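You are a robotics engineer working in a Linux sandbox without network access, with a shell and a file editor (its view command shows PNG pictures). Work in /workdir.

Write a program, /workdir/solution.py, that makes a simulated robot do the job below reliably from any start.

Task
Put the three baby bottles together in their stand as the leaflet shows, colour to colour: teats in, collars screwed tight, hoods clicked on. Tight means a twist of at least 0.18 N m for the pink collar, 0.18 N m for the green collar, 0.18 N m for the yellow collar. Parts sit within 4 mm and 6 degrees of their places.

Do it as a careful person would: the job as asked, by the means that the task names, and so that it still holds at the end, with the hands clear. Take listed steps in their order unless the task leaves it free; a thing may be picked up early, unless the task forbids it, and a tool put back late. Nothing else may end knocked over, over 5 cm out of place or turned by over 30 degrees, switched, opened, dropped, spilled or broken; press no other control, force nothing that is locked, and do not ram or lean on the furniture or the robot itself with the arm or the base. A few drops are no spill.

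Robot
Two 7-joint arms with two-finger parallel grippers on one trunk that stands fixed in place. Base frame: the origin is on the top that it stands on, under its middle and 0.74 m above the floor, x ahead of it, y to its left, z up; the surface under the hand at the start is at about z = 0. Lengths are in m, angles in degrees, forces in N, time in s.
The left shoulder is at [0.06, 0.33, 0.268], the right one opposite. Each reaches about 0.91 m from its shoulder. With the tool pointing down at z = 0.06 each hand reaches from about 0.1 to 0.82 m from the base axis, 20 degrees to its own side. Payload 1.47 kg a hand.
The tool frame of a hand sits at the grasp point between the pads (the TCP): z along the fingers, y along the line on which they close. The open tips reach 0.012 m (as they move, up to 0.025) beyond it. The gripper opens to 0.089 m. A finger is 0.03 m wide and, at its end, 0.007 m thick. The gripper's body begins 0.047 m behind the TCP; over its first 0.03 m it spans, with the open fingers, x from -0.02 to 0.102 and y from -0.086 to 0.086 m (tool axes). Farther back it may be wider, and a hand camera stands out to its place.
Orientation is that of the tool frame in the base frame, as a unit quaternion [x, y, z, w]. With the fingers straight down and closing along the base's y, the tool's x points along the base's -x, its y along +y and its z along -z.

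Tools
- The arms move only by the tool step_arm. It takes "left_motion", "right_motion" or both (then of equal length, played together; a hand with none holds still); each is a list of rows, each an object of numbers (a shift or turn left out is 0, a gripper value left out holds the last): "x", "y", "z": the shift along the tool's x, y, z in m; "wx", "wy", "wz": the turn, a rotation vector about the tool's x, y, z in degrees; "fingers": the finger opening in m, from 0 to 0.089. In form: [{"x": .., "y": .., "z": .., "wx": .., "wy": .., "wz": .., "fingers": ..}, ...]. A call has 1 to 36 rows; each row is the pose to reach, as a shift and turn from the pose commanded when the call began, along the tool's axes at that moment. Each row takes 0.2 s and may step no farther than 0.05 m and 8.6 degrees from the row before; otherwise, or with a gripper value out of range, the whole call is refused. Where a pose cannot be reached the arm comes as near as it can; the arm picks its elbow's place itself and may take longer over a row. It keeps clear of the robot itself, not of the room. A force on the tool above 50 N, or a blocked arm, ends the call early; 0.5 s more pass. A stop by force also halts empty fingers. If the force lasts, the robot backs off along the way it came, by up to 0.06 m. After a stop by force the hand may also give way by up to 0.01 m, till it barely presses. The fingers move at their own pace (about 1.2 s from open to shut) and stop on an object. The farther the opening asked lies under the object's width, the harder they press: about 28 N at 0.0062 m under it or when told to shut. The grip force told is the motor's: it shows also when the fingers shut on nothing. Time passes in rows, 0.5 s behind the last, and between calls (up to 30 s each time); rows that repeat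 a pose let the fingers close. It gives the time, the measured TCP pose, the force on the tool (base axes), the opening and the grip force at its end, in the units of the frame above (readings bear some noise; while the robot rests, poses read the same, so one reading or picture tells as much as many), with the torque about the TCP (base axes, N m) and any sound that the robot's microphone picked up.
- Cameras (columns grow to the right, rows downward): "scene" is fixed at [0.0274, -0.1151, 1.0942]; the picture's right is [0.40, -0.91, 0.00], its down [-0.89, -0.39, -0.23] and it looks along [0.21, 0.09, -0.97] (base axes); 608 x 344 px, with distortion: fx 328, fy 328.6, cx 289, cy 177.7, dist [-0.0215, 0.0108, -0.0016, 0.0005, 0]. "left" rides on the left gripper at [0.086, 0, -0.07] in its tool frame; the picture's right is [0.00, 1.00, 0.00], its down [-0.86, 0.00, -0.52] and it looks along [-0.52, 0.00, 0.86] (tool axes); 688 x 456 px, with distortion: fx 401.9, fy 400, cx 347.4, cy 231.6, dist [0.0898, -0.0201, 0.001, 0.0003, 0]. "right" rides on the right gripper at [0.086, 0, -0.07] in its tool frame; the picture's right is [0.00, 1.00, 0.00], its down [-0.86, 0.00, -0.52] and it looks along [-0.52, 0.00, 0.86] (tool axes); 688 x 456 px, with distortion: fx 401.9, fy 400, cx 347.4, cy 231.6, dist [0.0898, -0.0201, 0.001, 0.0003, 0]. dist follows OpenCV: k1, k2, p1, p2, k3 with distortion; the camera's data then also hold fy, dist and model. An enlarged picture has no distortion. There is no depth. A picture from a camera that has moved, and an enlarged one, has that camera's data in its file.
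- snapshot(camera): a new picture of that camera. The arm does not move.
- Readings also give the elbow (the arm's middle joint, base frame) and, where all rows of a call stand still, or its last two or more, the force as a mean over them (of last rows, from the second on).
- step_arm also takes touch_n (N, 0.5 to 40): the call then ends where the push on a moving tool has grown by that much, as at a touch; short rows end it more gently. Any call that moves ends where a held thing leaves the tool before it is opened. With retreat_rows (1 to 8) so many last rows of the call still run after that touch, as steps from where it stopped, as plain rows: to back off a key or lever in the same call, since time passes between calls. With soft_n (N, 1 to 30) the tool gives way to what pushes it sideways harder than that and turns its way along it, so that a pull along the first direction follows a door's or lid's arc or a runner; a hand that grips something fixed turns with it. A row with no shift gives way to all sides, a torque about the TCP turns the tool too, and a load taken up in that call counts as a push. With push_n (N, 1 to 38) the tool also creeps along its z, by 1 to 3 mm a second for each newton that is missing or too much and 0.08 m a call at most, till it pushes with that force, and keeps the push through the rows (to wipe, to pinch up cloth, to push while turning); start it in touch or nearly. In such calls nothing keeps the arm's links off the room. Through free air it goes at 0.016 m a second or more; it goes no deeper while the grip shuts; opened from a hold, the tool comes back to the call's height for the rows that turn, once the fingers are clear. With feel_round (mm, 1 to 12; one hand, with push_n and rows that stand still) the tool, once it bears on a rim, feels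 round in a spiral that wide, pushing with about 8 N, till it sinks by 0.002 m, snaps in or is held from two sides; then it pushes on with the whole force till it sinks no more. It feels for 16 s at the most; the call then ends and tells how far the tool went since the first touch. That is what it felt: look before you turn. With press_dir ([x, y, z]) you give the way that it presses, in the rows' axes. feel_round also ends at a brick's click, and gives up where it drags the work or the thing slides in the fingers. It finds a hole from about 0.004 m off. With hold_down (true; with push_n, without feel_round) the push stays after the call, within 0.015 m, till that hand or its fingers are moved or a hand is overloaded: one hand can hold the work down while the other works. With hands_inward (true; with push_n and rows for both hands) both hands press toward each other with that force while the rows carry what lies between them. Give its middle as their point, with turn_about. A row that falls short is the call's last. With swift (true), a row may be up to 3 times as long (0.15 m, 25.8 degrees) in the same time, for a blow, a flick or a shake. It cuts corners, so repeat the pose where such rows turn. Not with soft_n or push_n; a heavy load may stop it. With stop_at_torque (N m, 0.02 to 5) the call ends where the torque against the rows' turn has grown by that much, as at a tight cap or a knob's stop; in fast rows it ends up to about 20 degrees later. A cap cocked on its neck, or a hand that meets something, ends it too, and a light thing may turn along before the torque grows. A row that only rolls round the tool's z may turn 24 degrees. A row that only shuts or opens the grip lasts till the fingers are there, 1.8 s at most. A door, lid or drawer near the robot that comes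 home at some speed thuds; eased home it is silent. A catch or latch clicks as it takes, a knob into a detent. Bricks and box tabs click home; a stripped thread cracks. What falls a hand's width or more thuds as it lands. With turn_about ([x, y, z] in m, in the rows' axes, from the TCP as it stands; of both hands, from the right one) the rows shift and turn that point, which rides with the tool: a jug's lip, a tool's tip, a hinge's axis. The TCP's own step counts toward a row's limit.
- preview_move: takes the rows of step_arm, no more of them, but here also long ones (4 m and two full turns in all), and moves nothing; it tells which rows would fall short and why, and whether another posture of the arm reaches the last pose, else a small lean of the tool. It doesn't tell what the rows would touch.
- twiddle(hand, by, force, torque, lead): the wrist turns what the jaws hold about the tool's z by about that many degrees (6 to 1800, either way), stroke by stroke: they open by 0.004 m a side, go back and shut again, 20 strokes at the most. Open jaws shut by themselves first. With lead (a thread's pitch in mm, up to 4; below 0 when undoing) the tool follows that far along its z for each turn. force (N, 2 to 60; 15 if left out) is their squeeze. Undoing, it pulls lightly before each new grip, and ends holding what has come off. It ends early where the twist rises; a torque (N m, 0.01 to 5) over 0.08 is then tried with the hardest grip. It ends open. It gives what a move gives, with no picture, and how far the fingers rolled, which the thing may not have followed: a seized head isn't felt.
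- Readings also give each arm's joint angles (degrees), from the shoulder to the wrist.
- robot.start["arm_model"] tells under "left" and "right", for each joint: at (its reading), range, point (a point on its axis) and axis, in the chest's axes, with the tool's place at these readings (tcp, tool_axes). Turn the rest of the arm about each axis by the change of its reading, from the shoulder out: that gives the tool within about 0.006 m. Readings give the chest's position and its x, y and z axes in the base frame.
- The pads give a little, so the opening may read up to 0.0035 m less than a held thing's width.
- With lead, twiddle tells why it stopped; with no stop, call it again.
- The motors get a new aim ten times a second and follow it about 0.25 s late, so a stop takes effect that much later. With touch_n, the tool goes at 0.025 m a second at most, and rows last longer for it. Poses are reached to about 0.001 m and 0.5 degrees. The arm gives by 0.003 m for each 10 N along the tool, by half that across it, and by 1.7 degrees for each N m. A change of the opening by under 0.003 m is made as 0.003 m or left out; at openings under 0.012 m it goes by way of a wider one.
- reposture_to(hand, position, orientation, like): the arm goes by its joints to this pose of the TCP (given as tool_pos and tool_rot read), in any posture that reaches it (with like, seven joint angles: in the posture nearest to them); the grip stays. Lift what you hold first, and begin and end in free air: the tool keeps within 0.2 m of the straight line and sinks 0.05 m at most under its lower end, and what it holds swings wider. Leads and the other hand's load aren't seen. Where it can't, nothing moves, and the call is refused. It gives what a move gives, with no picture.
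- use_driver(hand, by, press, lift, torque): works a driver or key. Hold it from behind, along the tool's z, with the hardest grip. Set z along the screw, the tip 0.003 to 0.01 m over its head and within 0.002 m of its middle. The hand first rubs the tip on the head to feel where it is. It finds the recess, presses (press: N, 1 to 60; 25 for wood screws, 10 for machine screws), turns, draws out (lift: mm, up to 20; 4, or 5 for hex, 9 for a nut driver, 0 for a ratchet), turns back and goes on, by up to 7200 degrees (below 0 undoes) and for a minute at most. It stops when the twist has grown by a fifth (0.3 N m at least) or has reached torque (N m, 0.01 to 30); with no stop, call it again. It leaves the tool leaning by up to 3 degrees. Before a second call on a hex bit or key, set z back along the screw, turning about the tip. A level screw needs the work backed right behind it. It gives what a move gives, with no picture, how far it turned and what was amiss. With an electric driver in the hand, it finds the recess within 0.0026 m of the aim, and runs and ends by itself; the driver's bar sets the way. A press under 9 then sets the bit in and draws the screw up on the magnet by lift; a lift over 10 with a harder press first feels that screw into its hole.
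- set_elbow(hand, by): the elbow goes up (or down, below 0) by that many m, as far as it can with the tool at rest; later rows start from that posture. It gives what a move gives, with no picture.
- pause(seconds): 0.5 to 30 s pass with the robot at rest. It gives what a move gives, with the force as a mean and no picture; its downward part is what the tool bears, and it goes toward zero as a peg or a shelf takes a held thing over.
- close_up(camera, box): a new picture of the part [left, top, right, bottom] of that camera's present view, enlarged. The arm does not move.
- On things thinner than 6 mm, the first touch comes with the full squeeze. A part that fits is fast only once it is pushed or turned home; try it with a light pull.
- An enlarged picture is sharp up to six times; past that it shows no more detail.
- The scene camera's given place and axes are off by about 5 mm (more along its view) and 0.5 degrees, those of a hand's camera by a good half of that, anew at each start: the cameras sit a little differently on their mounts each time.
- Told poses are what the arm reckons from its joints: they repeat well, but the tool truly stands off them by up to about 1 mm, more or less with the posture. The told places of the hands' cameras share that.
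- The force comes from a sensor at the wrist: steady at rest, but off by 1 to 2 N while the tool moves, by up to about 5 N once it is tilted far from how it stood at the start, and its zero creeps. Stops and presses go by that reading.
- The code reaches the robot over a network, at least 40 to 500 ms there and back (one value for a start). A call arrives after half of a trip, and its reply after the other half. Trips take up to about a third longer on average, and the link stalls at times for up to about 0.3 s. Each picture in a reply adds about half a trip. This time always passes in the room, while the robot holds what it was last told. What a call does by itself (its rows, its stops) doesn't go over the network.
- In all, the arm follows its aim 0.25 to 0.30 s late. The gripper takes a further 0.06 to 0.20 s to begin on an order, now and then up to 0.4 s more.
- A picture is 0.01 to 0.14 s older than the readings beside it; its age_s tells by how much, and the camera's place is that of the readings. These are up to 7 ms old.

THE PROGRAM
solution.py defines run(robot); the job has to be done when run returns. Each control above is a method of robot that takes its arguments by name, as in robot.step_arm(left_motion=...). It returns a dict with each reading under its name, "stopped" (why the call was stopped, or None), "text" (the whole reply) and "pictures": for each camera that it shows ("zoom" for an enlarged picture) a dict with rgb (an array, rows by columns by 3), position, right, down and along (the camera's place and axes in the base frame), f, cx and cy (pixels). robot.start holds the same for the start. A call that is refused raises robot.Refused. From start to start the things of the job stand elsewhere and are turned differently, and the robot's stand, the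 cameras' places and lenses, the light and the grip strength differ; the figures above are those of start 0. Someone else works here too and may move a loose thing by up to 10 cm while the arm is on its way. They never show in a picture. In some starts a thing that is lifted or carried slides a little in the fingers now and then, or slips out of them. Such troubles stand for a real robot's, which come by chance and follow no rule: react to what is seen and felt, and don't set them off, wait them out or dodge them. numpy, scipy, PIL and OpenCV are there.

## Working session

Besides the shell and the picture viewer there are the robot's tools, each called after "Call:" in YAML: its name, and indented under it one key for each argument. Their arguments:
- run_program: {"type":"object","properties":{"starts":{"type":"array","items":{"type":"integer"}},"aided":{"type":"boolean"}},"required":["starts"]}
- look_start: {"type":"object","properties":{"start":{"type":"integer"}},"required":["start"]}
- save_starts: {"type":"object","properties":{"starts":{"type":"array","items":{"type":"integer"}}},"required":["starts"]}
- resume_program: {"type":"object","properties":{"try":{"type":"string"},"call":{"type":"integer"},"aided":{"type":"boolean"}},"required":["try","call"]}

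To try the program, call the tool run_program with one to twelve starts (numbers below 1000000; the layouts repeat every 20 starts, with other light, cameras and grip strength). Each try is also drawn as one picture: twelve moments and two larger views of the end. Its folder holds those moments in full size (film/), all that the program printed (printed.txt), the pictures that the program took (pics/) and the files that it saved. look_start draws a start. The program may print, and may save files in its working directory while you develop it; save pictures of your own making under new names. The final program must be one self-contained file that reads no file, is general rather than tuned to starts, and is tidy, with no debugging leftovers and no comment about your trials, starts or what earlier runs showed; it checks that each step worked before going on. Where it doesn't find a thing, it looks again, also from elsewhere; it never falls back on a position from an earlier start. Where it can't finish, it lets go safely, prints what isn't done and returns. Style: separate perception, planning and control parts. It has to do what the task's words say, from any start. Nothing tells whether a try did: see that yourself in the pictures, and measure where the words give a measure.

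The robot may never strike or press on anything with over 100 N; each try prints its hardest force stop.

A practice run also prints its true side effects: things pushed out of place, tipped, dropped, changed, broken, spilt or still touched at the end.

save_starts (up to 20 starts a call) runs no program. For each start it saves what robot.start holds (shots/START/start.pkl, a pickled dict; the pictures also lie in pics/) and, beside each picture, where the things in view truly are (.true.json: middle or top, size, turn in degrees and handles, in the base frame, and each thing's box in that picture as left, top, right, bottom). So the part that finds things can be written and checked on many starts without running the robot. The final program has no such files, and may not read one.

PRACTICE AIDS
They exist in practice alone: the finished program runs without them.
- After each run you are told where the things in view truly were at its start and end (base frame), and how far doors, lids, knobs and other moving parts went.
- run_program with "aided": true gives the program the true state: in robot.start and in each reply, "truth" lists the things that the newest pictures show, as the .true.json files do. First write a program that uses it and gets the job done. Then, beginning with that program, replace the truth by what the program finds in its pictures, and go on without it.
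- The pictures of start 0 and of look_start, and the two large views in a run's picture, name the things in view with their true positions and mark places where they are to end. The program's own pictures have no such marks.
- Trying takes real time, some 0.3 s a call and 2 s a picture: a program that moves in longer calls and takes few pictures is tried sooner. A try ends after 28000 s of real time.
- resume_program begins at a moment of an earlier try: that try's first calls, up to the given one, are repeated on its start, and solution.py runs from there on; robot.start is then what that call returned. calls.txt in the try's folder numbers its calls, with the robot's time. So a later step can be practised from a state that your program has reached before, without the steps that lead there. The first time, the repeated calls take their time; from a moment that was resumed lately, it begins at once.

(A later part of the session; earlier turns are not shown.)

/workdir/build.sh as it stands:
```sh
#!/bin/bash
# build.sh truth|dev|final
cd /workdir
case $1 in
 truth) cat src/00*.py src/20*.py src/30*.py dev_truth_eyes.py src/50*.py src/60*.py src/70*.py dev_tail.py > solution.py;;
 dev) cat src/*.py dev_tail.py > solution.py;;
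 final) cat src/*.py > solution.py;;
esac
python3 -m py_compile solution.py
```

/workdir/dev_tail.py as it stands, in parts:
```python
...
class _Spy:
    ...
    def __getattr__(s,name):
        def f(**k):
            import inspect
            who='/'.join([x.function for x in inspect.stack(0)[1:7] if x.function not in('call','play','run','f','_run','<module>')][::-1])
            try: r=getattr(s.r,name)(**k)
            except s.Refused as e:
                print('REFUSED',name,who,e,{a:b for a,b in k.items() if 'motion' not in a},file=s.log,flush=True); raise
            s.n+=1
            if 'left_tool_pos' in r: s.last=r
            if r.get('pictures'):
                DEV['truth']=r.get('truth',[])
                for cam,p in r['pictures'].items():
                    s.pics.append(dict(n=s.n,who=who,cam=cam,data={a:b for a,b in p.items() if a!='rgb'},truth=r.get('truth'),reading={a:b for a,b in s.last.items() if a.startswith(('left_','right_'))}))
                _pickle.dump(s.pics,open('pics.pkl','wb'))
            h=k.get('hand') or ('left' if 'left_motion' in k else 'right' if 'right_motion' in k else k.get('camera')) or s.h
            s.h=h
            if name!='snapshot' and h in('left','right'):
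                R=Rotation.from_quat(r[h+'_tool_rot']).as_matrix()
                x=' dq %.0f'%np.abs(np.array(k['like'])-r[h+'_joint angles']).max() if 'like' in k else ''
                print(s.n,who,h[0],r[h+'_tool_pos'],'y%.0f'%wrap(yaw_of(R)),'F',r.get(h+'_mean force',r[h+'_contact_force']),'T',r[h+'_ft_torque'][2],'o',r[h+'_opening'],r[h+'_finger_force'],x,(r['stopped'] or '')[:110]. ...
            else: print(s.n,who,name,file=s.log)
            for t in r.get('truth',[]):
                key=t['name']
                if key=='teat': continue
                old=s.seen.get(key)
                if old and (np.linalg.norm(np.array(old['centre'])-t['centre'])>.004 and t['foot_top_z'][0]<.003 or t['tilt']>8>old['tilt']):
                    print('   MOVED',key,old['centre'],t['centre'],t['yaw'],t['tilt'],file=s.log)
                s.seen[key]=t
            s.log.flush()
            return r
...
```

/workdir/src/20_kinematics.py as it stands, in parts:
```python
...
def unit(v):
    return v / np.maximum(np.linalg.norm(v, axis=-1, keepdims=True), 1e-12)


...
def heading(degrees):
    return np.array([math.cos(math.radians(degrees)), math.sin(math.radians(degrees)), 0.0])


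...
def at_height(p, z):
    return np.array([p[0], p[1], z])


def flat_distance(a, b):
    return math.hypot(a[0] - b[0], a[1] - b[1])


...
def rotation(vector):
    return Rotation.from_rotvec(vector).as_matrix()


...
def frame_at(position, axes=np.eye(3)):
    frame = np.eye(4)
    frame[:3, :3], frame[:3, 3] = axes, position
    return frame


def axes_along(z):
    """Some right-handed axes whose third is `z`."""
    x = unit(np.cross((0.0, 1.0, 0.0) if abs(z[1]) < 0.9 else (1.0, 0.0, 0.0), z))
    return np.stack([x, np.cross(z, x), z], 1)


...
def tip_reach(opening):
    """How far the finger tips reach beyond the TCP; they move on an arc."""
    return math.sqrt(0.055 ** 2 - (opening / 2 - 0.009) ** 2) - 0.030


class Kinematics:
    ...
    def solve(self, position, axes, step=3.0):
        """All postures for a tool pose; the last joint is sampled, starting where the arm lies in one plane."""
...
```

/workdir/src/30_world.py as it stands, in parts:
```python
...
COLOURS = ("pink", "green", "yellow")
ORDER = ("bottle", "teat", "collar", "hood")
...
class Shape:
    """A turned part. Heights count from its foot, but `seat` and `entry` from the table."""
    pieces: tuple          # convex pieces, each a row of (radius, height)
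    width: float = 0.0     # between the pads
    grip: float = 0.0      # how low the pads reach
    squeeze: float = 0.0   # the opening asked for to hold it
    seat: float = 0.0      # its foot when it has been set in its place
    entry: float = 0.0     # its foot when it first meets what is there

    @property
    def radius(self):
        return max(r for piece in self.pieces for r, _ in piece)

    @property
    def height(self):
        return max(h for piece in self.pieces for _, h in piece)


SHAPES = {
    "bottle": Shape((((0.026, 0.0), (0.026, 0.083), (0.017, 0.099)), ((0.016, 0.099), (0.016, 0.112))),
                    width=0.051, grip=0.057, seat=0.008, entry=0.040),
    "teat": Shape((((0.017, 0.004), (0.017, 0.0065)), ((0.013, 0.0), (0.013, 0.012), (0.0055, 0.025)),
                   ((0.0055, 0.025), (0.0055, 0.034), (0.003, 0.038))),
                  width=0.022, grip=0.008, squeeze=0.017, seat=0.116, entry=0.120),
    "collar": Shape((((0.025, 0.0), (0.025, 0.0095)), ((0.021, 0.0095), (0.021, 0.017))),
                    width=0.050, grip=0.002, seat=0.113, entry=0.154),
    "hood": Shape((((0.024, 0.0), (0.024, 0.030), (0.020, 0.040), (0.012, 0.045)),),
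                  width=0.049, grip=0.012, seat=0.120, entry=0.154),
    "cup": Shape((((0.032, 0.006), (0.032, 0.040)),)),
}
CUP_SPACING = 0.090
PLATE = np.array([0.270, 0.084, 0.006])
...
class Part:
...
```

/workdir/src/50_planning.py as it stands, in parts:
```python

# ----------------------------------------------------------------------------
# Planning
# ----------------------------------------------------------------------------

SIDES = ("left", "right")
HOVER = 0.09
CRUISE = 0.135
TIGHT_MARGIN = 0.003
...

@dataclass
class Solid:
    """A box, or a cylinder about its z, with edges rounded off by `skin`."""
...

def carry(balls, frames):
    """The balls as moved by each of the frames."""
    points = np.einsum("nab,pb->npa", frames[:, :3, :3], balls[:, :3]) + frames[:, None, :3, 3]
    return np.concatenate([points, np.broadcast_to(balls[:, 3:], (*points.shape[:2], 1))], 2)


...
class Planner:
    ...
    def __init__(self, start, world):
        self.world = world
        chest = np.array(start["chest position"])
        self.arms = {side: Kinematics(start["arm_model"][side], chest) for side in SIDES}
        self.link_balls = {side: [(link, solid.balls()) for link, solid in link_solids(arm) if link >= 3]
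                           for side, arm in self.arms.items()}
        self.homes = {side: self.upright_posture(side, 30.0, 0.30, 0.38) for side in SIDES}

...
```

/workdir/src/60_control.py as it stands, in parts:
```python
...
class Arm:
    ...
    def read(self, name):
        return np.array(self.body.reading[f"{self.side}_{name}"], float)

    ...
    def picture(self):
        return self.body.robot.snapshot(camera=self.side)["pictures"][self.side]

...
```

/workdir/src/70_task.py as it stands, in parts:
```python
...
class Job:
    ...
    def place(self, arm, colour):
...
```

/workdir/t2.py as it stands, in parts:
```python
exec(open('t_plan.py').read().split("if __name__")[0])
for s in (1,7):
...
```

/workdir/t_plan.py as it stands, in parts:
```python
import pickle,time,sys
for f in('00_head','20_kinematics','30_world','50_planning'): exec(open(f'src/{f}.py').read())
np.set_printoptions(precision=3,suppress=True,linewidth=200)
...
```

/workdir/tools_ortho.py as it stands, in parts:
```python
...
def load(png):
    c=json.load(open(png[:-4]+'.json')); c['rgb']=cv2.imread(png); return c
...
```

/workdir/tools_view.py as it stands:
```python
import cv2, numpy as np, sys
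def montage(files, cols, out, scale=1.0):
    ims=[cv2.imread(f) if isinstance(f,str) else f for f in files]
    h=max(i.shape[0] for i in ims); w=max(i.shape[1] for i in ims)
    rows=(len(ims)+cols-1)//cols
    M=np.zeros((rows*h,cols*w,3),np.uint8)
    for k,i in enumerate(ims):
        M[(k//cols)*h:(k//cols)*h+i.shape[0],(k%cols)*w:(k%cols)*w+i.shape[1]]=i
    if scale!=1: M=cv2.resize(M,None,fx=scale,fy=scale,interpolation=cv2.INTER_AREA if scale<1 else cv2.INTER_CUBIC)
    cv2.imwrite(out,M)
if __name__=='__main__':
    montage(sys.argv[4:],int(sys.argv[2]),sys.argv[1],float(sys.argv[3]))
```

View /workdir/tmp/m.png

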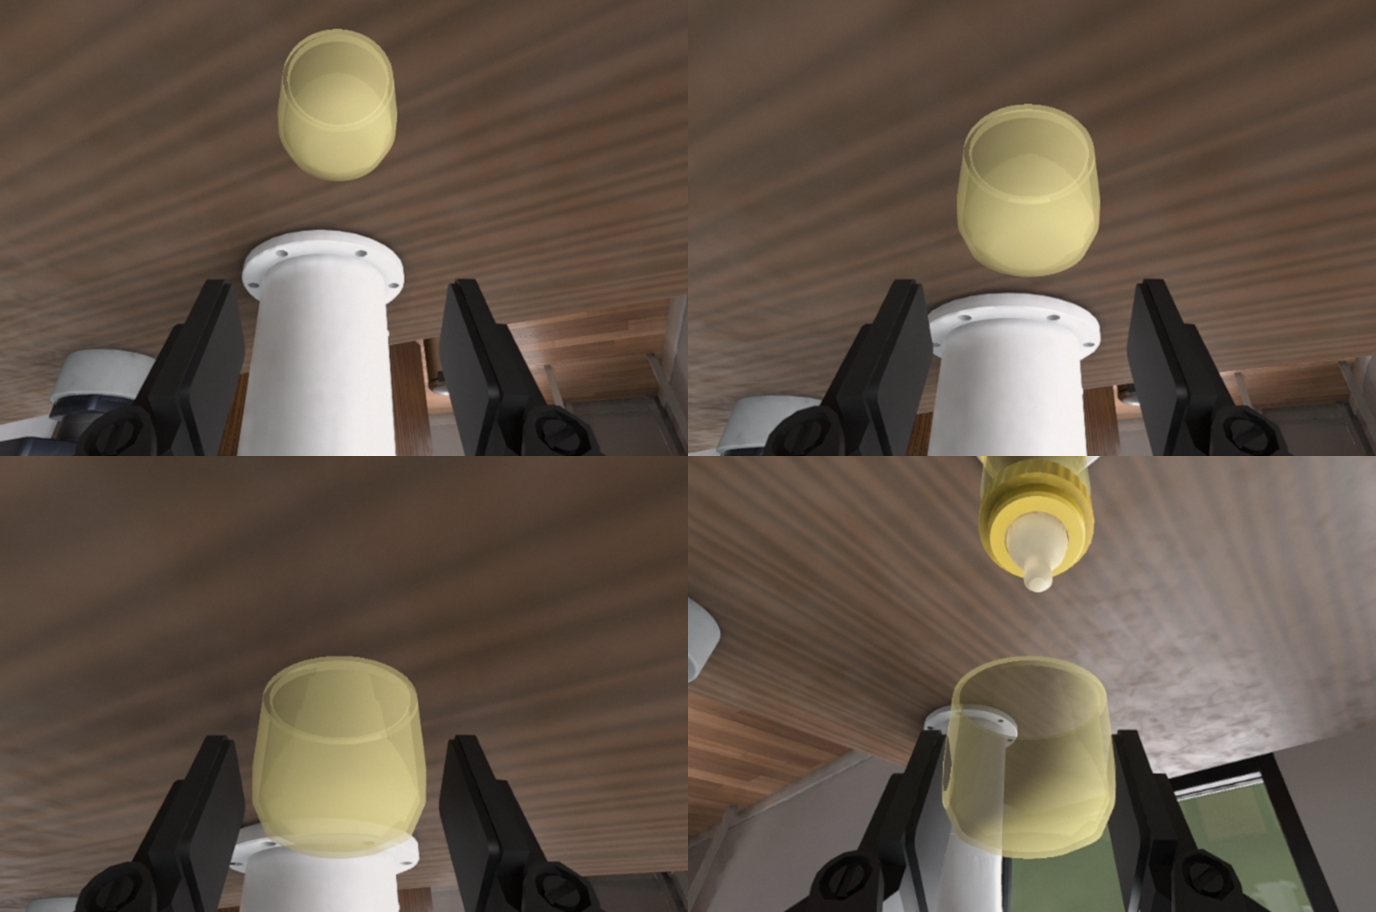

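```bash
cd /workdir; cat > dev_data.py <<'E'
import pickle,glob,cv2,numpy as np
def load_run(run):
    P=pickle.load(open(f'runs/{run}/pics.pkl','rb'))
    F=[f for f in sorted(glob.glob(f'runs/{run}/pics/*.png')) if '/000_' not in f]
    assert len(F)==len(P),(run,len(F),len(P))
    for p,f in zip(P,F): p['file']=f
    return P
E
python3 - <<'E'
from dev_data import *
from tools_view import montage
P=load_run('029_start5')
pl=[p for p in P if 'place' in p['who']]
sel=[pl[k] for k in (2,3,8,9,14,15,20,21)]+[p for p in P if 'screw' in p['who']][1:2]
ims=[cv2.imread(p['file'])[:, 130:560] for p in sel[:8]]
montage(ims,4,'tmp/m.png',1.0)
E
```

```text
(no output)
```

View /workdir/tmp/m.png

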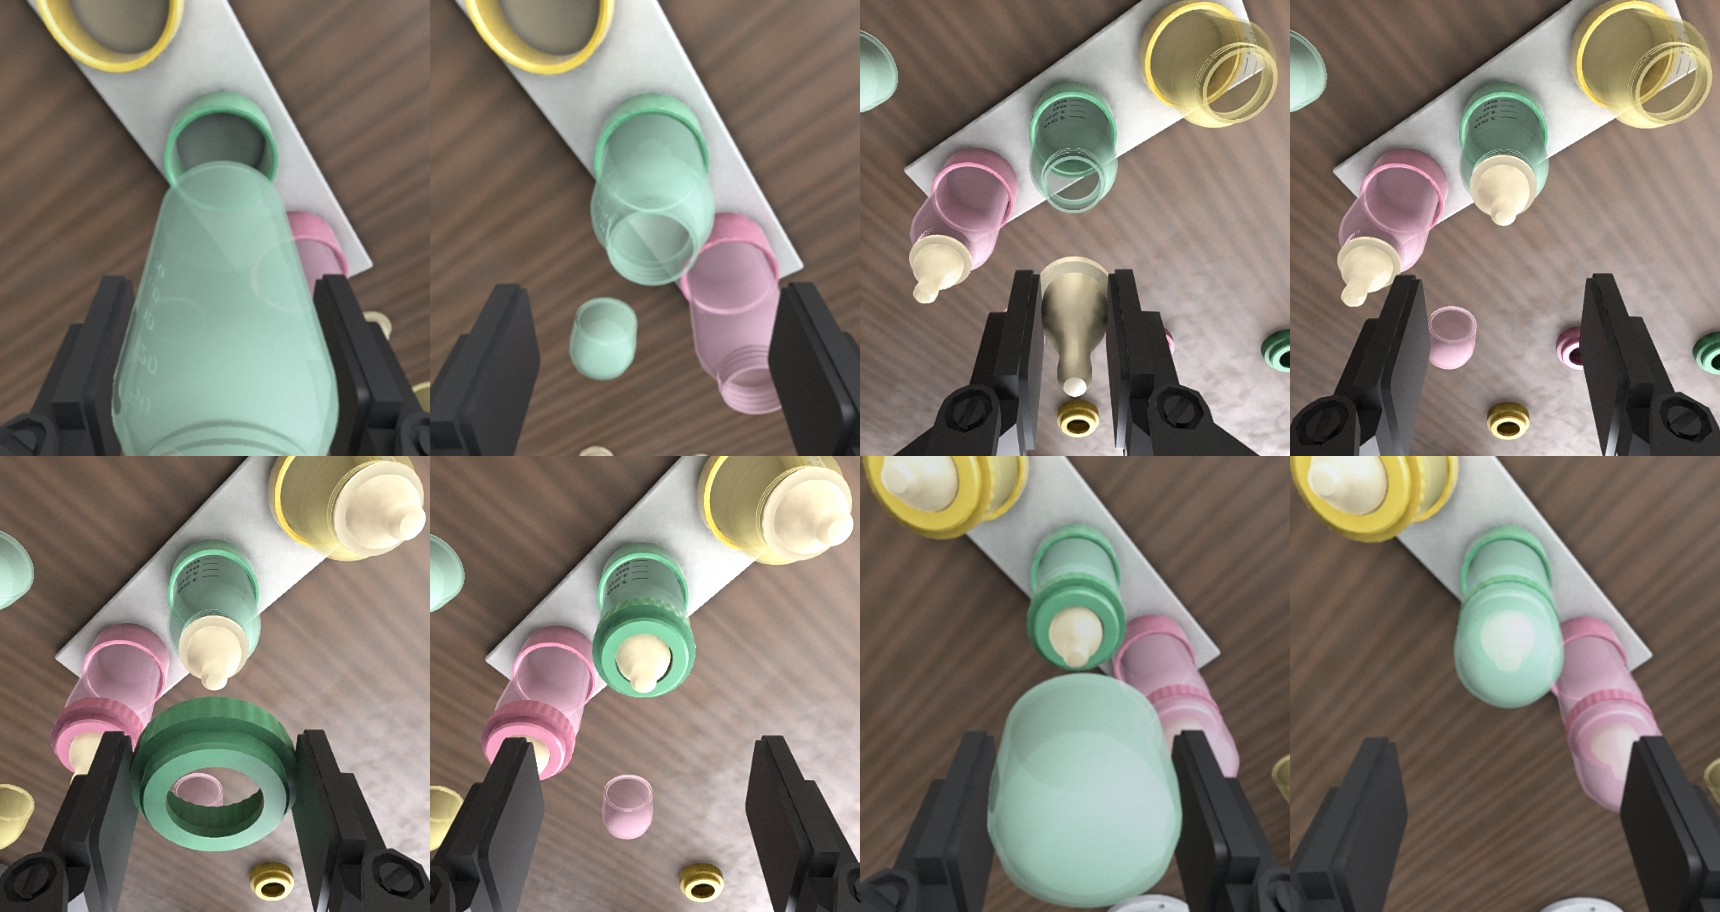

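```bash
cd /workdir; python3 - <<'E'
s=open('src/50_planning.py').read()
a=s.index('@dataclass\nclass Solid'); b=s.index('def carry(')
models=s[a:b]
open('src/50_planning.py','w').write(s[:a]+s[b:])
open('src/35_solids.py','w').write('''
# ----------------------------------------------------------------------------
# Solids that stand for the robot and the things
# ----------------------------------------------------------------------------


'''+models.rstrip()+'\n\n')
s=open('src/30_world.py').read()
s=s.replace('''    width: float = 0.0     # between''','''    rings: tuple = ()      # circles (radius, height) that show inside its outline from above
    width: float = 0.0     # between''')
a=s.index('SHAPES = {'); b=s.index('CUP_SPACING')
s=s[:a]+'''SHAPES = {
    "bottle": Shape((((0.026, 0.0), (0.026, 0.083), (0.0235, 0.092), (0.017, 0.099)), ((0.016, 0.099), (0.016, 0.112))),
                    rings=((0.0135, 0.112),), width=0.051, grip=0.057, seat=0.008, entry=0.040),
    "teat": Shape((((0.017, 0.004), (0.017, 0.0065)), ((0.013, 0.0), (0.013, 0.012), (0.010, 0.019), (0.0055, 0.024)),
                   ((0.0055, 0.025), (0.0055, 0.034), (0.003, 0.038))),
                  width=0.022, grip=0.008, squeeze=0.017, seat=0.116, entry=0.120),
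    "collar": Shape((((0.025, 0.0), (0.025, 0.0095)), ((0.021, 0.0095), (0.021, 0.017))),
                    rings=((0.0135, 0.017),), width=0.050, grip=0.002, seat=0.113, entry=0.154),
    "hood": Shape((((0.024, 0.0), (0.024, 0.030), (0.020, 0.040), (0.012, 0.045)),),
                  width=0.049, grip=0.012, seat=0.120, entry=0.154),
    "cup": Shape((((0.032, 0.006), (0.032, 0.040)),), rings=((0.028, 0.040),)),
}
'''+s[b:]
open('src/30_world.py','w').write(s)
s=open('build.sh').read().replace("src/30*.py dev","src/3*.py dev"); open('build.sh','w').write(s)
s=open('t_plan.py').read().replace("'30_world',","'30_world','35_solids',"); open('t_plan.py','w').write(s)
E
cat > src/40_pictures.py <<'E'

# ----------------------------------------------------------------------------
# Perception: pictures and the outlines of parts in them
# ----------------------------------------------------------------------------

DIRECTIONS = 12
OPPONENT = np.array([[0.3, 0.5, 0.2], [1.2, -1.2, 0.0], [0.5, 0.5, -1.0]], np.float32)
CIRCLE = np.array([heading(a) for a in np.arange(0.0, 360.0, 5.0)])


class View:
    """A picture of a hand camera, freed of distortion. `mount` corrects the camera's told place."""

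    def __init__(self, picture, tool, opening, mount):
        self.tool, self.mount = tool, mount
        self.told = frame_at(picture["position"], np.array([picture[k] for k in ("right", "down", "along")]).T)
        self.focal = np.array([picture["f"], picture.get("fy", picture["f"])])
        self.centre = np.array([picture["cx"], picture["cy"]])
        lens = np.array([[self.focal[0], 0, self.centre[0]], [0, self.focal[1], self.centre[1]], [0, 0, 1]])
        rgb = np.asarray(picture["rgb"], np.uint8)
        maps = cv2.initUndistortRectifyMap(lens, np.array(picture.get("dist", np.zeros(5)), float), None, lens,
                                           rgb.shape[1::-1], cv2.CV_32FC1)
        self.rgb = cv2.remap(rgb, *maps, cv2.INTER_CUBIC, borderMode=cv2.BORDER_REPLICATE)
        self.clear = cv2.remap(np.ones(rgb.shape[:2], np.uint8), *maps, cv2.INTER_NEAREST)
        self.clear[:3] = self.clear[-3:] = self.clear[:, :3] = self.clear[:, -3:] = 0
        for corners in finger_corners(opening):
            self.cover(corners @ tool[:3, :3].T + tool[:3, 3], 8)

    @property
    def frame(self):
        return self.told @ frame_at(self.mount[:3], rotation(self.mount[3:]))

    def project(self, points):
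        frame = self.frame
        local = (points - frame[:3, 3]) @ frame[:3, :3]
        return local[..., :2] / np.maximum(local[..., 2:], 0.01) * self.focal + self.centre

    def pixel_size(self, point):
        return max((point - self.told[:3, 3]) @ self.told[:3, 2], 0.05) / self.focal[0]

    def cover(self, points, margin):
        """Marks what lies behind a convex body as out of sight."""
        hull = cv2.convexHull(np.clip(self.project(points), -5000, 5000).astype(np.int32))
        cv2.fillConvexPoly(self.clear, hull, 0)
        cv2.polylines(self.clear, [hull], True, 0, 2 * margin)

    def cells(self, pixels):
        height, width = self.clear.shape
        return (np.clip(pixels[..., 1] + 0.5, 0, height - 1).astype(int),
                np.clip(pixels[..., 0] + 0.5, 0, width - 1).astype(int))

    def sees(self, pixels):
        return self.clear[self.cells(pixels)] > 0

    @functools.cached_property
    def channels(self):
        """Brightness and two colour differences, in parts of the brightness around."""
        channels = self.rgb.astype(np.float32) @ OPPONENT.T
        around = cv2.blur(cv2.blur(channels[..., 0], (41, 41)), (41, 41)) + 40.0
        channels[..., 0] = cv2.GaussianBlur(channels[..., 0], (0, 0), 0.8)
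        channels[..., 1:] = cv2.GaussianBlur(channels[..., 1:], (0, 0), 1.2)
        return channels / around[..., None]

    @functools.cached_property
    def edges(self):
        """For each direction and pixel, how clearly an edge across that direction lies there or next to it."""
        gx, gy = (cv2.Sobel(self.channels, cv2.CV_32F, *order, scale=1 / 8) for order in ((1, 0), (0, 1)))
        xx, yy, xy = (gx * gx).sum(2), (gy * gy).sum(2), (gx * gy).sum(2)
        maps = []
        for angle in np.arange(DIRECTIONS) * 2 * math.pi / DIRECTIONS:
            aligned = np.maximum((xx - yy) * math.cos(angle) + 2 * xy * math.sin(angle), 0) / (xx + yy + 1e-9)
            power = (xx + yy) * aligned ** 2
            maps.append(cv2.dilate(255 * aligned ** 2 * power / (power + 0.025 ** 2), None).astype(np.uint8))
        return np.array(maps)


def finger_corners(opening):
    """Corners of convex bodies, in the tool frame, that hide as much from the camera as the fingers do."""
    tip, pad = tip_reach(opening), opening / 2
    bodies = (((-0.015, 0.015), (pad, pad + 0.007), (tip - 0.07, tip)),
              ((-0.015, 0.015), (pad, pad + 0.013), (tip - 0.07, tip - 0.020)),
              ((-0.013, 0.013), (pad, pad + 0.05), (tip - 0.07, tip - 0.042)))
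    return [np.array(list(itertools.product(*body))) * (1, s, 1) for body in bodies for s in (1, -1)]


def circles(part, profile):
    """Points on the circles (radius, height) about a part's axis."""
    radii, heights = np.array(profile).T[:, :, None, None]
    return (part.foot + heights * part.axis + radii * (CIRCLE @ axes_along(part.axis).T)).reshape(-1, 3)


def outline(view, part, spacing):
    """Points on the edges that a part shows, so many pixels apart, and their normals in the picture."""
    shape, pieces = part.shape, len(part.shape.pieces)
    facing = [[ring] for ring in shape.rings if unit(view.told[:3, 3] - part.foot - ring[1] * part.axis) @ part.axis > 0.3]
    loops, borders = [], []
    for profile in (*shape.pieces, *facing):
        points = circles(part, profile)
        pixels = view.project(points)
        hull = cv2.convexHull(pixels.astype(np.float32), returnPoints=False)[:, 0]
        hull = np.r_[hull, hull[0]]
        sides = np.diff(pixels[hull], axis=0)
        normals = unit(sides[:, ::-1] * (1, -1))
        run = np.r_[0.0, np.cumsum(np.linalg.norm(sides, axis=1))]
        at = np.interp(np.arange(0.0, min(run[-1], 3000.0), spacing), run, np.arange(len(run)))
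        k = np.minimum(at.astype(int), len(sides) - 1)
        loops.append((points[hull[k]] + (at - k)[:, None] * (points[hull[k + 1]] - points[hull[k]]), normals[k]))
        borders.append((normals, (normals * pixels[hull[:-1]]).sum(1)))
    for k, (points, normals) in enumerate(loops[:pieces]):
        pixels, free = view.project(points), np.ones(len(points), bool)
        for others, offsets in borders[:k] + borders[k + 1:pieces]:
            free &= (pixels @ others.T - offsets).max(1) > 0.0
        loops[k] = points[free], normals[free]
    return tuple(np.concatenate(column) for column in zip(*loops))


def match(view, part, shifts):
    """For each shift of the part: how much of its outline shows as edges, and what share is in sight."""
    points, normals = outline(view, part, max(4.0, part.shape.radius / view.pixel_size(part.middle) / 5.0))
    direction = np.round(np.arctan2(normals[:, 1], normals[:, 0]) / math.pi * DIRECTIONS).astype(int) % DIRECTIONS
    rows, columns = view.cells(view.project(shifts[:, None] + points))
    seen = view.clear[rows, columns]
    count = seen.sum(1)
    return (view.edges[direction, rows, columns] * seen).sum(1) / 255.0 / np.maximum(count, 1), count / len(points)


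def nearest_edges(view, part, reach):
    """Points of the outline, their normals, how many pixels farther out an edge lies, and its weight."""
    points, normals = outline(view, part, 3.0)
    pixels = view.project(points)
    seen = view.sees(pixels - reach * normals) & view.sees(pixels + reach * normals)
    points, normals, pixels = points[seen], normals[seen], pixels[seen]
    if not len(points):
        return points, normals, np.zeros(0), np.zeros(0)
    steps = np.arange(-reach - 1.0, reach + 1.1, 0.5)
    probes = (pixels[:, None] + steps[:, None] * normals[:, None]).astype(np.float32)
    profiles = cv2.remap(view.channels, probes, None, cv2.INTER_CUBIC)
    strength = np.linalg.norm(profiles[:, 2:] - profiles[:, :-2], axis=2)
    before, here, after = strength[:, :-2], strength[:, 1:-1], strength[:, 2:]
    peaks = np.where((here >= before) & (here > after), here, 0.0)
    rows, k = np.arange(len(points)), (peaks * np.exp(-(steps[2:-2] / reach) ** 2)).argmax(1)
    bend = np.minimum(before - 2 * here + after, -1e-6)[rows, k]
    offsets = steps[2:-2][k] + 0.25 * np.clip((before - after)[rows, k] / bend, -1, 1)
    return points, normals, offsets, peaks[rows, k] ** 2 / (peaks[rows, k] ** 2 + 0.02 ** 2)


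ON_TABLE = np.array([0.01, 0.01, 1e-6, 1e-6, 1e-6, 1e-6])
MOUNT_PLAY = np.array([0.003] * 3 + [0.006] * 3)


def fit(views, parts, play=ON_TABLE, axes=np.eye(3), mount=None, reaches=(5.0, 4.0, 3.0, 3.0, 2.0)):
    """Moves the parts, and the camera's mount if given, till the outlines lie on the pictures' edges.

    `play` tells how far a part may shift along and turn about `axes`.
    """
    prior = np.concatenate([play] * len(parts) + [MOUNT_PLAY]) ** -2.0
    moved = np.zeros(len(prior))
    if mount is not None:
        moved[-6:] = mount
    for reach in reaches:
        normal, pull = np.diag(prior), -prior * moved
        for view, (k, part) in itertools.product(views, enumerate(parts)):
            if not view.sees(view.project(circles(part, [(part.shape.radius, 0.0)]))).any():
                continue
            points, normals, offsets, weights = nearest_edges(view, part, reach)
            frame = view.frame
            local = (points - frame[:3, 3]) @ frame[:3, :3]
            slope = normals * view.focal / local[:, 2:]
            slope = np.c_[slope, -(slope * local[:, :2]).sum(1) / local[:, 2]]
            shift = slope @ frame[:3, :3].T
            rows = np.c_[shift @ axes, np.cross(points - part.middle, shift) @ axes,
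                         np.c_[slope, np.cross(local, slope)] * -float(view.mount is mount)]
            weights = 0.25 * weights / (1.0 + (offsets / (0.3 * reach)) ** 2)
            index = np.r_[6 * k:6 * k + 6, -6:0]
            normal[np.ix_(index, index)] += rows.T @ (weights[:, None] * rows)
            pull[index] += rows.T @ (weights * offsets)
        step = np.linalg.solve(normal, pull)
        moved += step
        for part, twist in zip(parts, step.reshape(-1, 2, 3) @ axes.T):
            middle, part.axis = part.middle + twist[0], rotation(twist[1]) @ part.axis
            part.foot = middle - part.axis * part.shape.height / 2
        if mount is not None:
            mount += step[-6:]

E
cat >> dev_data.py <<'E'
for f in('00_head','20_kinematics','30_world','35_solids','40_pictures'): exec(open(f'src/{f}.py').read())
np.set_printoptions(precision=4,suppress=True,linewidth=200)
def view_of(p,mounts):
    s=p['cam']; r=p['reading']
    tool=frame_at(r[s+'_tool_pos'],Rotation.from_quat(r[s+'_tool_rot']).as_matrix())
    v=View({**p['data'],'rgb':cv2.imread(p['file'])[...,::-1].copy()},tool,r[s+'_opening'],mounts[s]); v.p=p; v.side=s
    return v
def true_parts(p):
    out=[]
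    for t in p['truth']:
        n=t['name']; kind=n.split()[-1]; c=np.array([*t['centre'][:2],0.])
        if kind in ORDER and t['tilt']<2:
            z=t['foot_top_z'][0]
            out.append(Part(kind,'beige' if kind=='teat' else n.split()[0],at_height(c,z)))
        elif n=='bottle stand':
            out+=[Part('cup',col,c+(k-1)*.09*heading(t['yaw'])) for k,col in enumerate(COLOURS)]
    return out
def draw(v,parts,zoom=1,crop=None,spacing=4,edges=None):
    im=v.rgb[...,::-1].copy(); im[v.clear==0]=im[v.clear==0]//2+np.array([60,0,0],np.uint8)
    im=cv2.resize(im,None,fx=zoom,fy=zoom,interpolation=cv2.INTER_CUBIC)
    for q in parts:
        for u in v.project(outline(v,q,spacing)[0]): cv2.circle(im,tuple(np.clip((u+.5)*zoom-.5,-9,9999).round().astype(int).tolist()),1 if zoom>1 else 0,(0,0,255),-1)
    if crop is not None:
        c=(np.clip(v.project(crop[0]),crop[1],np.array([688,456])-crop[1])*zoom).astype(int); h=int(crop[1]*zoom)
        im=im[c[1]-h:c[1]+h,c[0]-h:c[0]+h]
    return im
E
cat > t_tmp.py <<'E'
from dev_data import *
from tools_view import montage
import time
P=load_run('029_start5'); M={s:np.zeros(6) for s in('left','right')}
for side in M:
    V=[view_of(p,M) for p in P[:14] if p['cam']==side]
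    parts={}
    for v in V:
        for q in true_parts(v.p): parts[tuple(q.foot.round(3))]=q
    parts=list(parts.values()); T=np.array([q.foot for q in parts])
    t=time.time(); fit(V,parts,mount=M[side],reaches=(10,8,6,5,4,3,3,2,2)); print(side,M[side],time.time()-t)
    print(((np.array([q.foot for q in parts])-T)[:,:2]*1000).round(1).T)
pk=[p for p in P if 'pick' in p['who']]
ims=[]
for k in (0,1,9,11,18,20,27,29):
    v=view_of(pk[k],M); q=min(true_parts(pk[k]),key=lambda q:flat_distance(q.foot,v.tool[:3,3])); t=q.foot.copy(); fit([v],[q]); print(q,(q.foot-t)*1000)
    h=min(220,int(max(q.shape.radius*1.5,q.shape.height*.5)/v.pixel_size(q.middle)))
    ims.append(cv2.resize(draw(v,[q],4,(q.middle,h)),(440,440),interpolation=cv2.INTER_AREA))
montage(ims,4,'tmp/m.png')
E
python3 t_tmp.py
```

```text
left [-0.0005 -0.0001  0.0067 -0.0049 -0.0035  0.0069] 0.5201408863067627
[[ 0.8  0.2 -0.1  1.2  0.7  1.   1.   2.9  1.1  1.1  1.9  1.2  1.2  0.3  1.8]
 [-0.3 -0.2  0.6  0.2 -1.3 -0.4 -0.8 -0.1 -0.6  2.2 -0.6  1.5 -2.2  3.2 -1.1]]
right [-0.0005  0.0008 -0.0033 -0.0013  0.0059  0.0076] 0.5003058910369873
[[-1.6 -0.5  2.  -1.5 -0.9 -1.5 -0.5  1.3 -0.8 -0.4 -0.2  0.1 -0.1 -0.3  0.1]
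 [ 0.1 -0.8  0.8  2.2  0.3  2.1  0.8  2.7  0.5  0.5  0.7  0.8  0.4 -0.2  0.5]]
pink bottle [1.5443 0.2102 0.    ]
pink bottle [1.6469 0.3873 0.    ]
teat [-0.6573  1.6443  0.    ]
teat [-0.8407  1.4744  0.    ]
pink collar [-0.1836  1.2485  0.    ]
pink collar [-0.0146  1.168  -0.    ]
pink hood [-0.1774  1.3446  0.    ]
pink hood [-0.4151  0.5817  0.    ]
```

View /workdir/tmp/m.png

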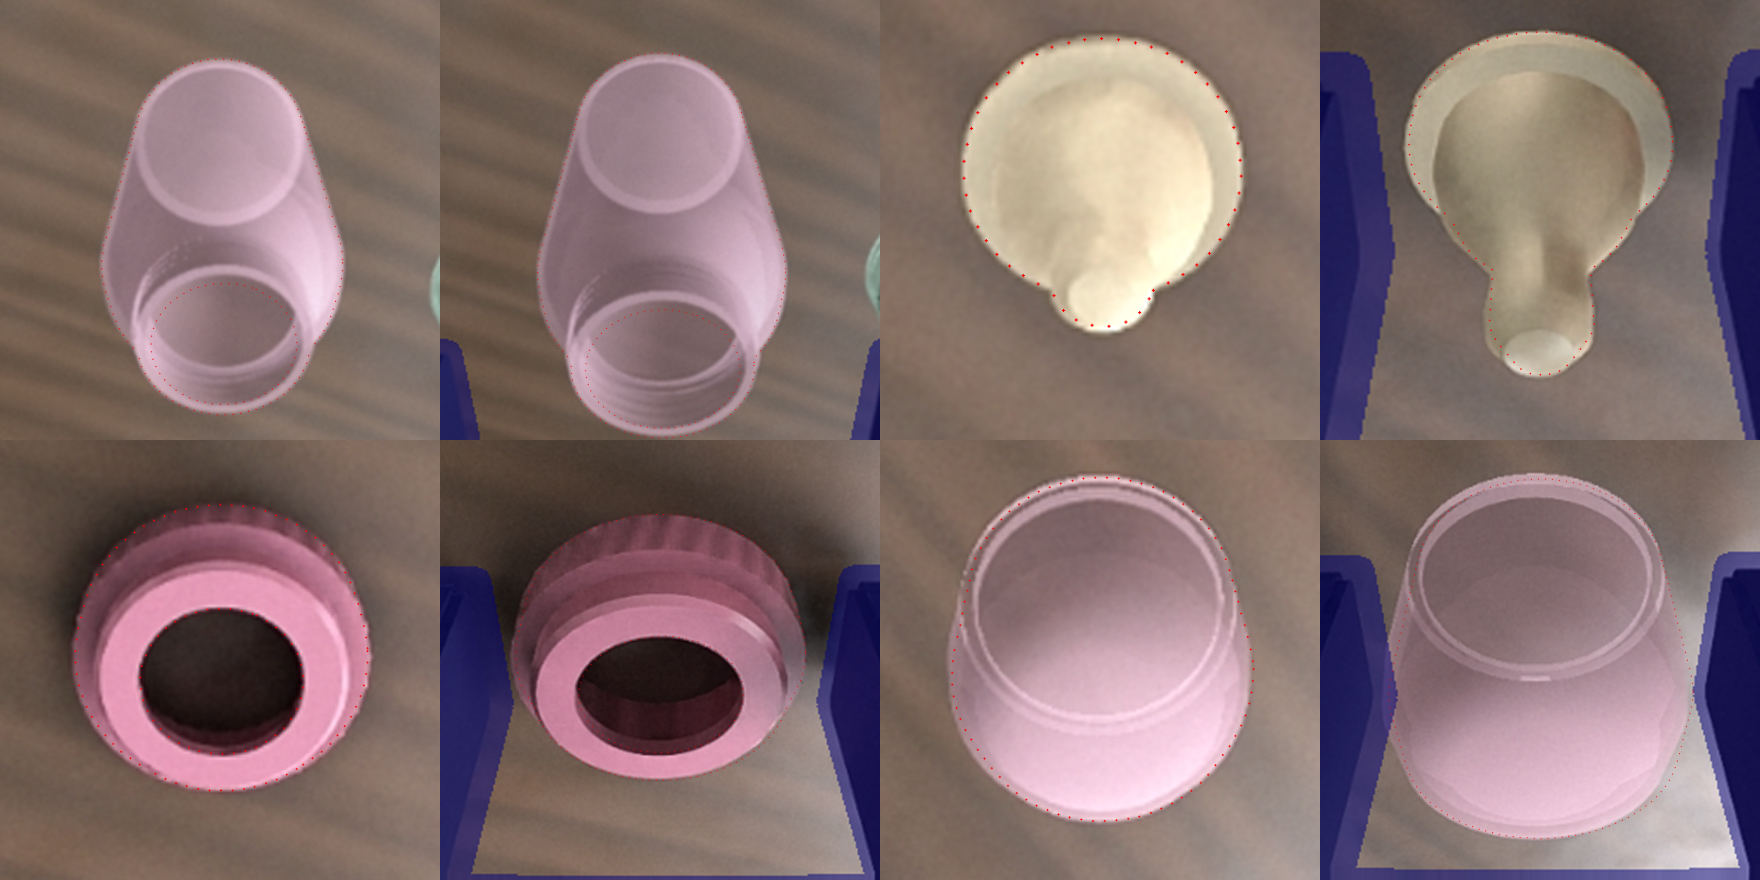

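```bash
cd /workdir; cat > t_shape.py <<'E'
from dev_data import *
import dataclasses,sys
S0={"bottle":([[(0.026,0.0),(0.026,0.083),(0.0225,0.092),(0.017,0.099)],[(0.017,0.099),(0.017,0.112)]],[(0.017,0.112),(0.015,0.112)]),
"teat":([[(0.0172,0.004),(0.0172,0.0065)],[(0.013,0.0),(0.013,0.012),(0.0105,0.019),(0.006,0.024)],[(0.0057,0.025),(0.0062,0.034),(0.0042,0.038)]],[]),
"collar":([[(0.0247,0.0),(0.0247,0.0095)],[(0.021,0.0095),(0.021,0.0158),(0.0198,0.017)]],[(0.0135,0.017),(0.0198,0.017)]),
"hood":([[(0.0242,0.0),(0.0242,0.027),(0.021,0.038),(0.012,0.045)]],[]),
"cup":([[(0.032,0.006),(0.032,0.040)]],[(0.028,0.040)])}
S={k:[np.array(p,float) for p in v[0]]+[np.array([r],float) for r in v[1]] for k,v in S0.items()}
def apply():
    for k in S:
        n=len(S0[k][0]); SHAPES[k]=dataclasses.replace(SHAPES[k],pieces=tuple(tuple(map(tuple,p)) for p in S[k][:n]),rings=tuple(tuple(p[0]) for p in S[k][n:]))
apply()
base={};n=0
for k in S: base[k]=n; n+=2*sum(len(p) for p in S[k])
runs=['029_start2','029_start3','029_start5','029_start6','029_start10','026_start4','026_start7','026_start11']
obs=[];M={}
for r in runs:
    M[r]={s:np.zeros(6) for s in('left','right')}
    for i,p in enumerate(load_run(r)):
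        if not('pick' in p['who'] or 'calib' in p['who'] or 'place' in p['who'] and p['reading'][p['cam']+'_finger_force']<3): continue
        v=view_of(p,M[r]); T=true_parts(p); ok=[]
        for q in T:
            if np.linalg.norm(q.middle-v.told[:3,3])>.33 or not v.sees(v.project(q.middle)): continue
            same=[o for o in T if o is not q and flat_distance(o.foot,q.foot)<.01]
            if any(o.foot[2]>q.foot[2] for o in same) or (q.foot[2]>.002 and q.kind in('hood',)): continue
            if q.foot[2]>.002:
                if q.kind=='collar': continue
                q.foot[2]={'bottle':.008,'teat':.116}[q.kind]
            else: q.foot[2]=0
            ok.append(q)
        if ok:
            v.channels; v.rgb=None; v.__dict__['channels']=v.channels.astype(np.float16); obs.append((r,v,ok))
print(len(obs),'views')
mi={(r,s):n+6*i for i,(r,s) in enumerate(itertools.product(runs,('left','right')))}; N=n+6*len(mi)
off={}
for it,reach in enumerate((12,10,8,6,4,3,3,2.5,2.5,2.5)):
    A=np.diag(np.r_[np.full(n,(1e-6 if it<4 else .0005)**-2.),np.tile(MOUNT_PLAY**-2,len(mi))]); b=np.zeros(N); keep=[]
    for key,i in mi.items(): b[i:i+6]=-M[key[0]][key[1]]*MOUNT_PLAY**-2
    for r,v,Q in obs:
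        ch=v.channels; v.__dict__['channels']=ch.astype(np.float32)
        for q in Q:
            pts,nr,o,w=nearest_edges(v,q,reach)
            if len(pts)<20: continue
            F=v.frame; loc=(pts-F[:3,3])@F[:3,:3]; sl=nr*v.focal/loc[:,2:]; sl=np.c_[sl,-(sl*loc[:,:2]).sum(1)/loc[:,2]]; sh=sl@F[:3,:3].T
            d=pts-q.foot; rad=np.hypot(d[:,0],d[:,1]); ru=d*[1,1,0]/rad[:,None]; rh=np.c_[rad,d[:,2]]
            V=np.concatenate(S[q.kind]); segs=[];c=0
            for p in S[q.kind]:
                segs+=[(c+j,c+j+1) for j in range(len(p)-1)] or [(c,c)]; c+=len(p)
            a_,b_=V[[s[0] for s in segs]],V[[s[1] for s in segs]]
            t=np.clip(((rh[:,None]-a_)*(b_-a_)).sum(2)/np.maximum(((b_-a_)**2).sum(1),1e-12),0,1)
            j=np.linalg.norm(a_+t[...,None]*(b_-a_)-rh[:,None],axis=2).argmin(1); t=t[np.arange(len(j)),j]
            J=np.zeros((len(j),len(V),2)); g=np.c_[(sh*ru).sum(1),sh[:,2]]; ar=np.arange(len(j)); sg=np.array(segs)[j]
            J[ar,sg[:,0]]+=g*(1-t)[:,None]; J[ar,sg[:,1]]+=g*t[:,None]
            R=np.c_[J.reshape(len(j),-1),-sl,-np.cross(loc,sl),sh]
            w=.05*w/(1+(o/(.3*reach))**2); H=R.T@(w[:,None]*R); g=R.T@(w*o)
            e=off.setdefault(id(q),np.zeros(3)); pr=np.array([.0006,.0006,.0004])**-2
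            H[-3:,-3:]+=np.diag(pr); g[-3:]-=pr*e; Hi=np.linalg.inv(H[-3:,-3:])
            idx=np.r_[base[q.kind]:base[q.kind]+2*len(V),mi[r,v.side]:mi[r,v.side]+6]
            A[np.ix_(idx,idx)]+=H[:-3,:-3]-H[:-3,-3:]@Hi@H[-3:,:-3]; b[idx]+=g[:-3]-H[:-3,-3:]@Hi@g[-3:]
            keep.append((q,idx,Hi,g[-3:],H[-3:,:-3],np.median(np.abs(o))))
        v.__dict__['channels']=ch
    for k in S:
        V=np.concatenate(S[k])
        for j,(r_,h_) in enumerate(V):
            if h_<=1e-5 or (k,round(h_,4)) in(('bottle',.112),('cup',.006),('cup',.04)): A[base[k]+2*j+1,base[k]+2*j+1]+=1e14
    x=np.linalg.solve(A,b)
    for q,idx,Hi,g,C,_ in keep: d=Hi@(g-C@x[idx]); q.foot+=d; off[id(q)]+=d
    for key,i in mi.items(): M[key[0]][key[1]]+=x[i:i+6]
    for k in S:
        c=base[k]
        for p in S[k]: p+=x[c:c+p.size].reshape(-1,2); c+=p.size
    apply()
for k in S:
    E=np.array([off[id(q)] for q,*_ in keep if q.kind==k])*1000
    print(k,len(E),'res px %.2f'%np.mean([m[-1] for m in keep if m[0].kind==k]),'mean',E.mean(0).round(2),'sd',E.std(0).round(2)); print('  ',[[tuple(map(float,(x*1000).round(2))) for x in p] for p in S[k]])
for r in runs: print(r,[(M[r][s]*1000).round(1) for s in M[r]])
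pickle.dump(M,open('tmp/mounts.pkl','wb'))
E
time python3 t_shape.py
```

```text
424 views
bottle 161 res px 0.38 mean [ 0.01 -0.03 -0.02] sd [0.27 0.27 0.1 ]
   [[(25.75, 0.0), (26.16, 83.65), (24.64, 90.27), (17.99, 99.78)], [(17.95, 99.04), (16.39, 112.0)], [(16.39, 112.0)], [(14.51, 112.0)]]
teat 242 res px 0.41 mean [ 0.04 -0.04  0.  ] sd [0.2  0.2  0.06]
   [[(17.21, 3.52), (17.26, 6.05)], [(12.86, 0.0), (13.34, 12.61), (11.4, 16.76), (6.09, 24.17)], [(5.47, 24.98), (5.76, 34.45), (3.68, 37.06)]]
collar 115 res px 0.28 mean [ 0.05 -0.03 -0.01] sd [0.29 0.32 0.09]
   [[(25.42, -0.0), (25.41, 9.44)], [(21.01, 9.5), (20.81, 15.99), (19.94, 16.85)], [(13.74, 16.79)], [(20.04, 16.85)]]
hood 190 res px 0.39 mean [ 0.06 -0.02 -0.  ] sd [0.2  0.21 0.07]
   [[(24.83, -0.0), (24.33, 29.53), (19.98, 39.54), (13.58, 44.24)]]
cup 159 res px 0.75 mean [ 0.05 -0.06  0.03] sd [0.2  0.24 0.04]
   [[(30.34, 6.0), (30.19, 40.0)], [(28.4, 40.0)]]
029_start2 [array([ 1.5, -0.7, -3.4, -2.2,  2.5,  0.1]), array([-0.8, -0.1,  2.1,  1.3,  2.5, -1.3])]
029_start3 [array([-1.3, -0.4,  5.2,  0.2,  2.1,  5.4]), array([ 2.5,  0.6, -7.8, -2.1,  3.1, -6.5])]
029_start5 [array([-1.1,  2.7,  7.6,  0.3, -3.2,  6.9]), array([ 1.1,  0.9, -2.6, -0.9,  3.5,  7.4])]
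029_start6 [array([-0.8,  1. , -0.2, -2.3,  2.7, -4.3]), array([ 1.1,  1.7, -2. ,  2.2,  2.1,  0.3])]
029_start10 [array([ 0.6,  3.1, -6.1,  5.3,  2.6, -2.7]), array([-1.7,  0.8,  5.1,  4.6,  5.1, -5. ])]
026_start4 [array([-0. , -0.6,  0.8, -2. , -1.8,  0.9]), array([-3.4,  1.6,  2.8,  3.9,  5.2, -0.8])]
026_start7 [array([-0.4, -0.4,  0.4, -2.4,  3.1,  1.8]), array([-1. ,  2.3,  1.4,  0.5,  0.9, -0.6])]
026_start11 [array([ 0.4, -0.7, -1.1,  1.6, -3.3, -4.5]), array([ 0.2,  1.1, -2.9, -1.9,  3.6, -2.3])]
real	0m33.829s
user	0m32.887s
sys	0m1.778s
```

```bash
cd /workdir; python3 - <<'E'
s=open('src/30_world.py').read()
a=s.index('SHAPES = {'); b=s.index('CUP_SPACING')
s=s[:a]+'''SHAPES = {
    "bottle": Shape((((0.0258, 0.0), (0.0261, 0.0836), (0.0246, 0.0903), (0.0180, 0.0997)),
                     ((0.0180, 0.0990), (0.0164, 0.1120))),
                    rings=((0.0164, 0.112), (0.0145, 0.112)), width=0.051, grip=0.057, seat=0.008, entry=0.040),
    "teat": Shape((((0.0172, 0.0035), (0.0172, 0.0060)),
                   ((0.0129, 0.0), (0.0133, 0.0126), (0.0114, 0.0168), (0.0061, 0.0242)),
                   ((0.0055, 0.0250), (0.0058, 0.0345), (0.0037, 0.0371))),
                  width=0.022, grip=0.008, squeeze=0.017, seat=0.116, entry=0.120),
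    "collar": Shape((((0.0254, 0.0), (0.0254, 0.0094)), ((0.0210, 0.0094), (0.0208, 0.0160), (0.0200, 0.0168))),
                    rings=((0.0137, 0.0168), (0.0200, 0.0168)), width=0.050, grip=0.002, seat=0.113, entry=0.154),
    "hood": Shape((((0.0248, 0.0), (0.0243, 0.0295), (0.0200, 0.0395), (0.0136, 0.0442)),),
                  width=0.049, grip=0.012, seat=0.120, entry=0.154),
    "cup": Shape((((0.0303, 0.006), (0.0303, 0.040)),), rings=((0.0272, 0.040),)),
}
'''+s[b:]
open('src/30_world.py','w').write(s)
E
sed -i 's/^MOUNT_PLAY = .*/MOUNT_PLAY = np.array([0.002, 0.002, 0.005, 0.005, 0.005, 0.005])/' src/40_pictures.py
cat > t_tmp.py <<'E'
from dev_data import *
from tools_view import montage
MM=pickle.load(open('tmp/mounts.pkl','rb')); ims=[]
for r,k,col in (('029_start5',8,'pink'),('029_start3',9,'green'),('026_start4',12,'yellow'),('026_start7',17,'yellow')):
    P=load_run(r); v=view_of(P[k],MM[r]); q=[q for q in true_parts(P[k]) if q.kind=='cup' and q.colour==col][0]
    h=int(.045/v.pixel_size(q.middle))
    ims.append(cv2.resize(draw(v,[q],3,(q.middle,h),6),(440,440),interpolation=cv2.INTER_AREA))
for r,k in (('029_start5',30),('029_start3',45),('026_start4',58),('026_start7',-3)):
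    P=load_run(r); p=[p for p in P[k:] if 'place' in p['who']][0]; v=view_of(p,MM[r]); T=[q for q in true_parts(p) if q.foot[2]>.1]
    ims.append(draw(v,T,2,None,6)[:880,250:1130]); ims[-1]=cv2.resize(ims[-1],(440,440),interpolation=cv2.INTER_AREA)
montage(ims,4,'tmp/m.png')
E
python3 t_tmp.py
```

```text
(no output)
```

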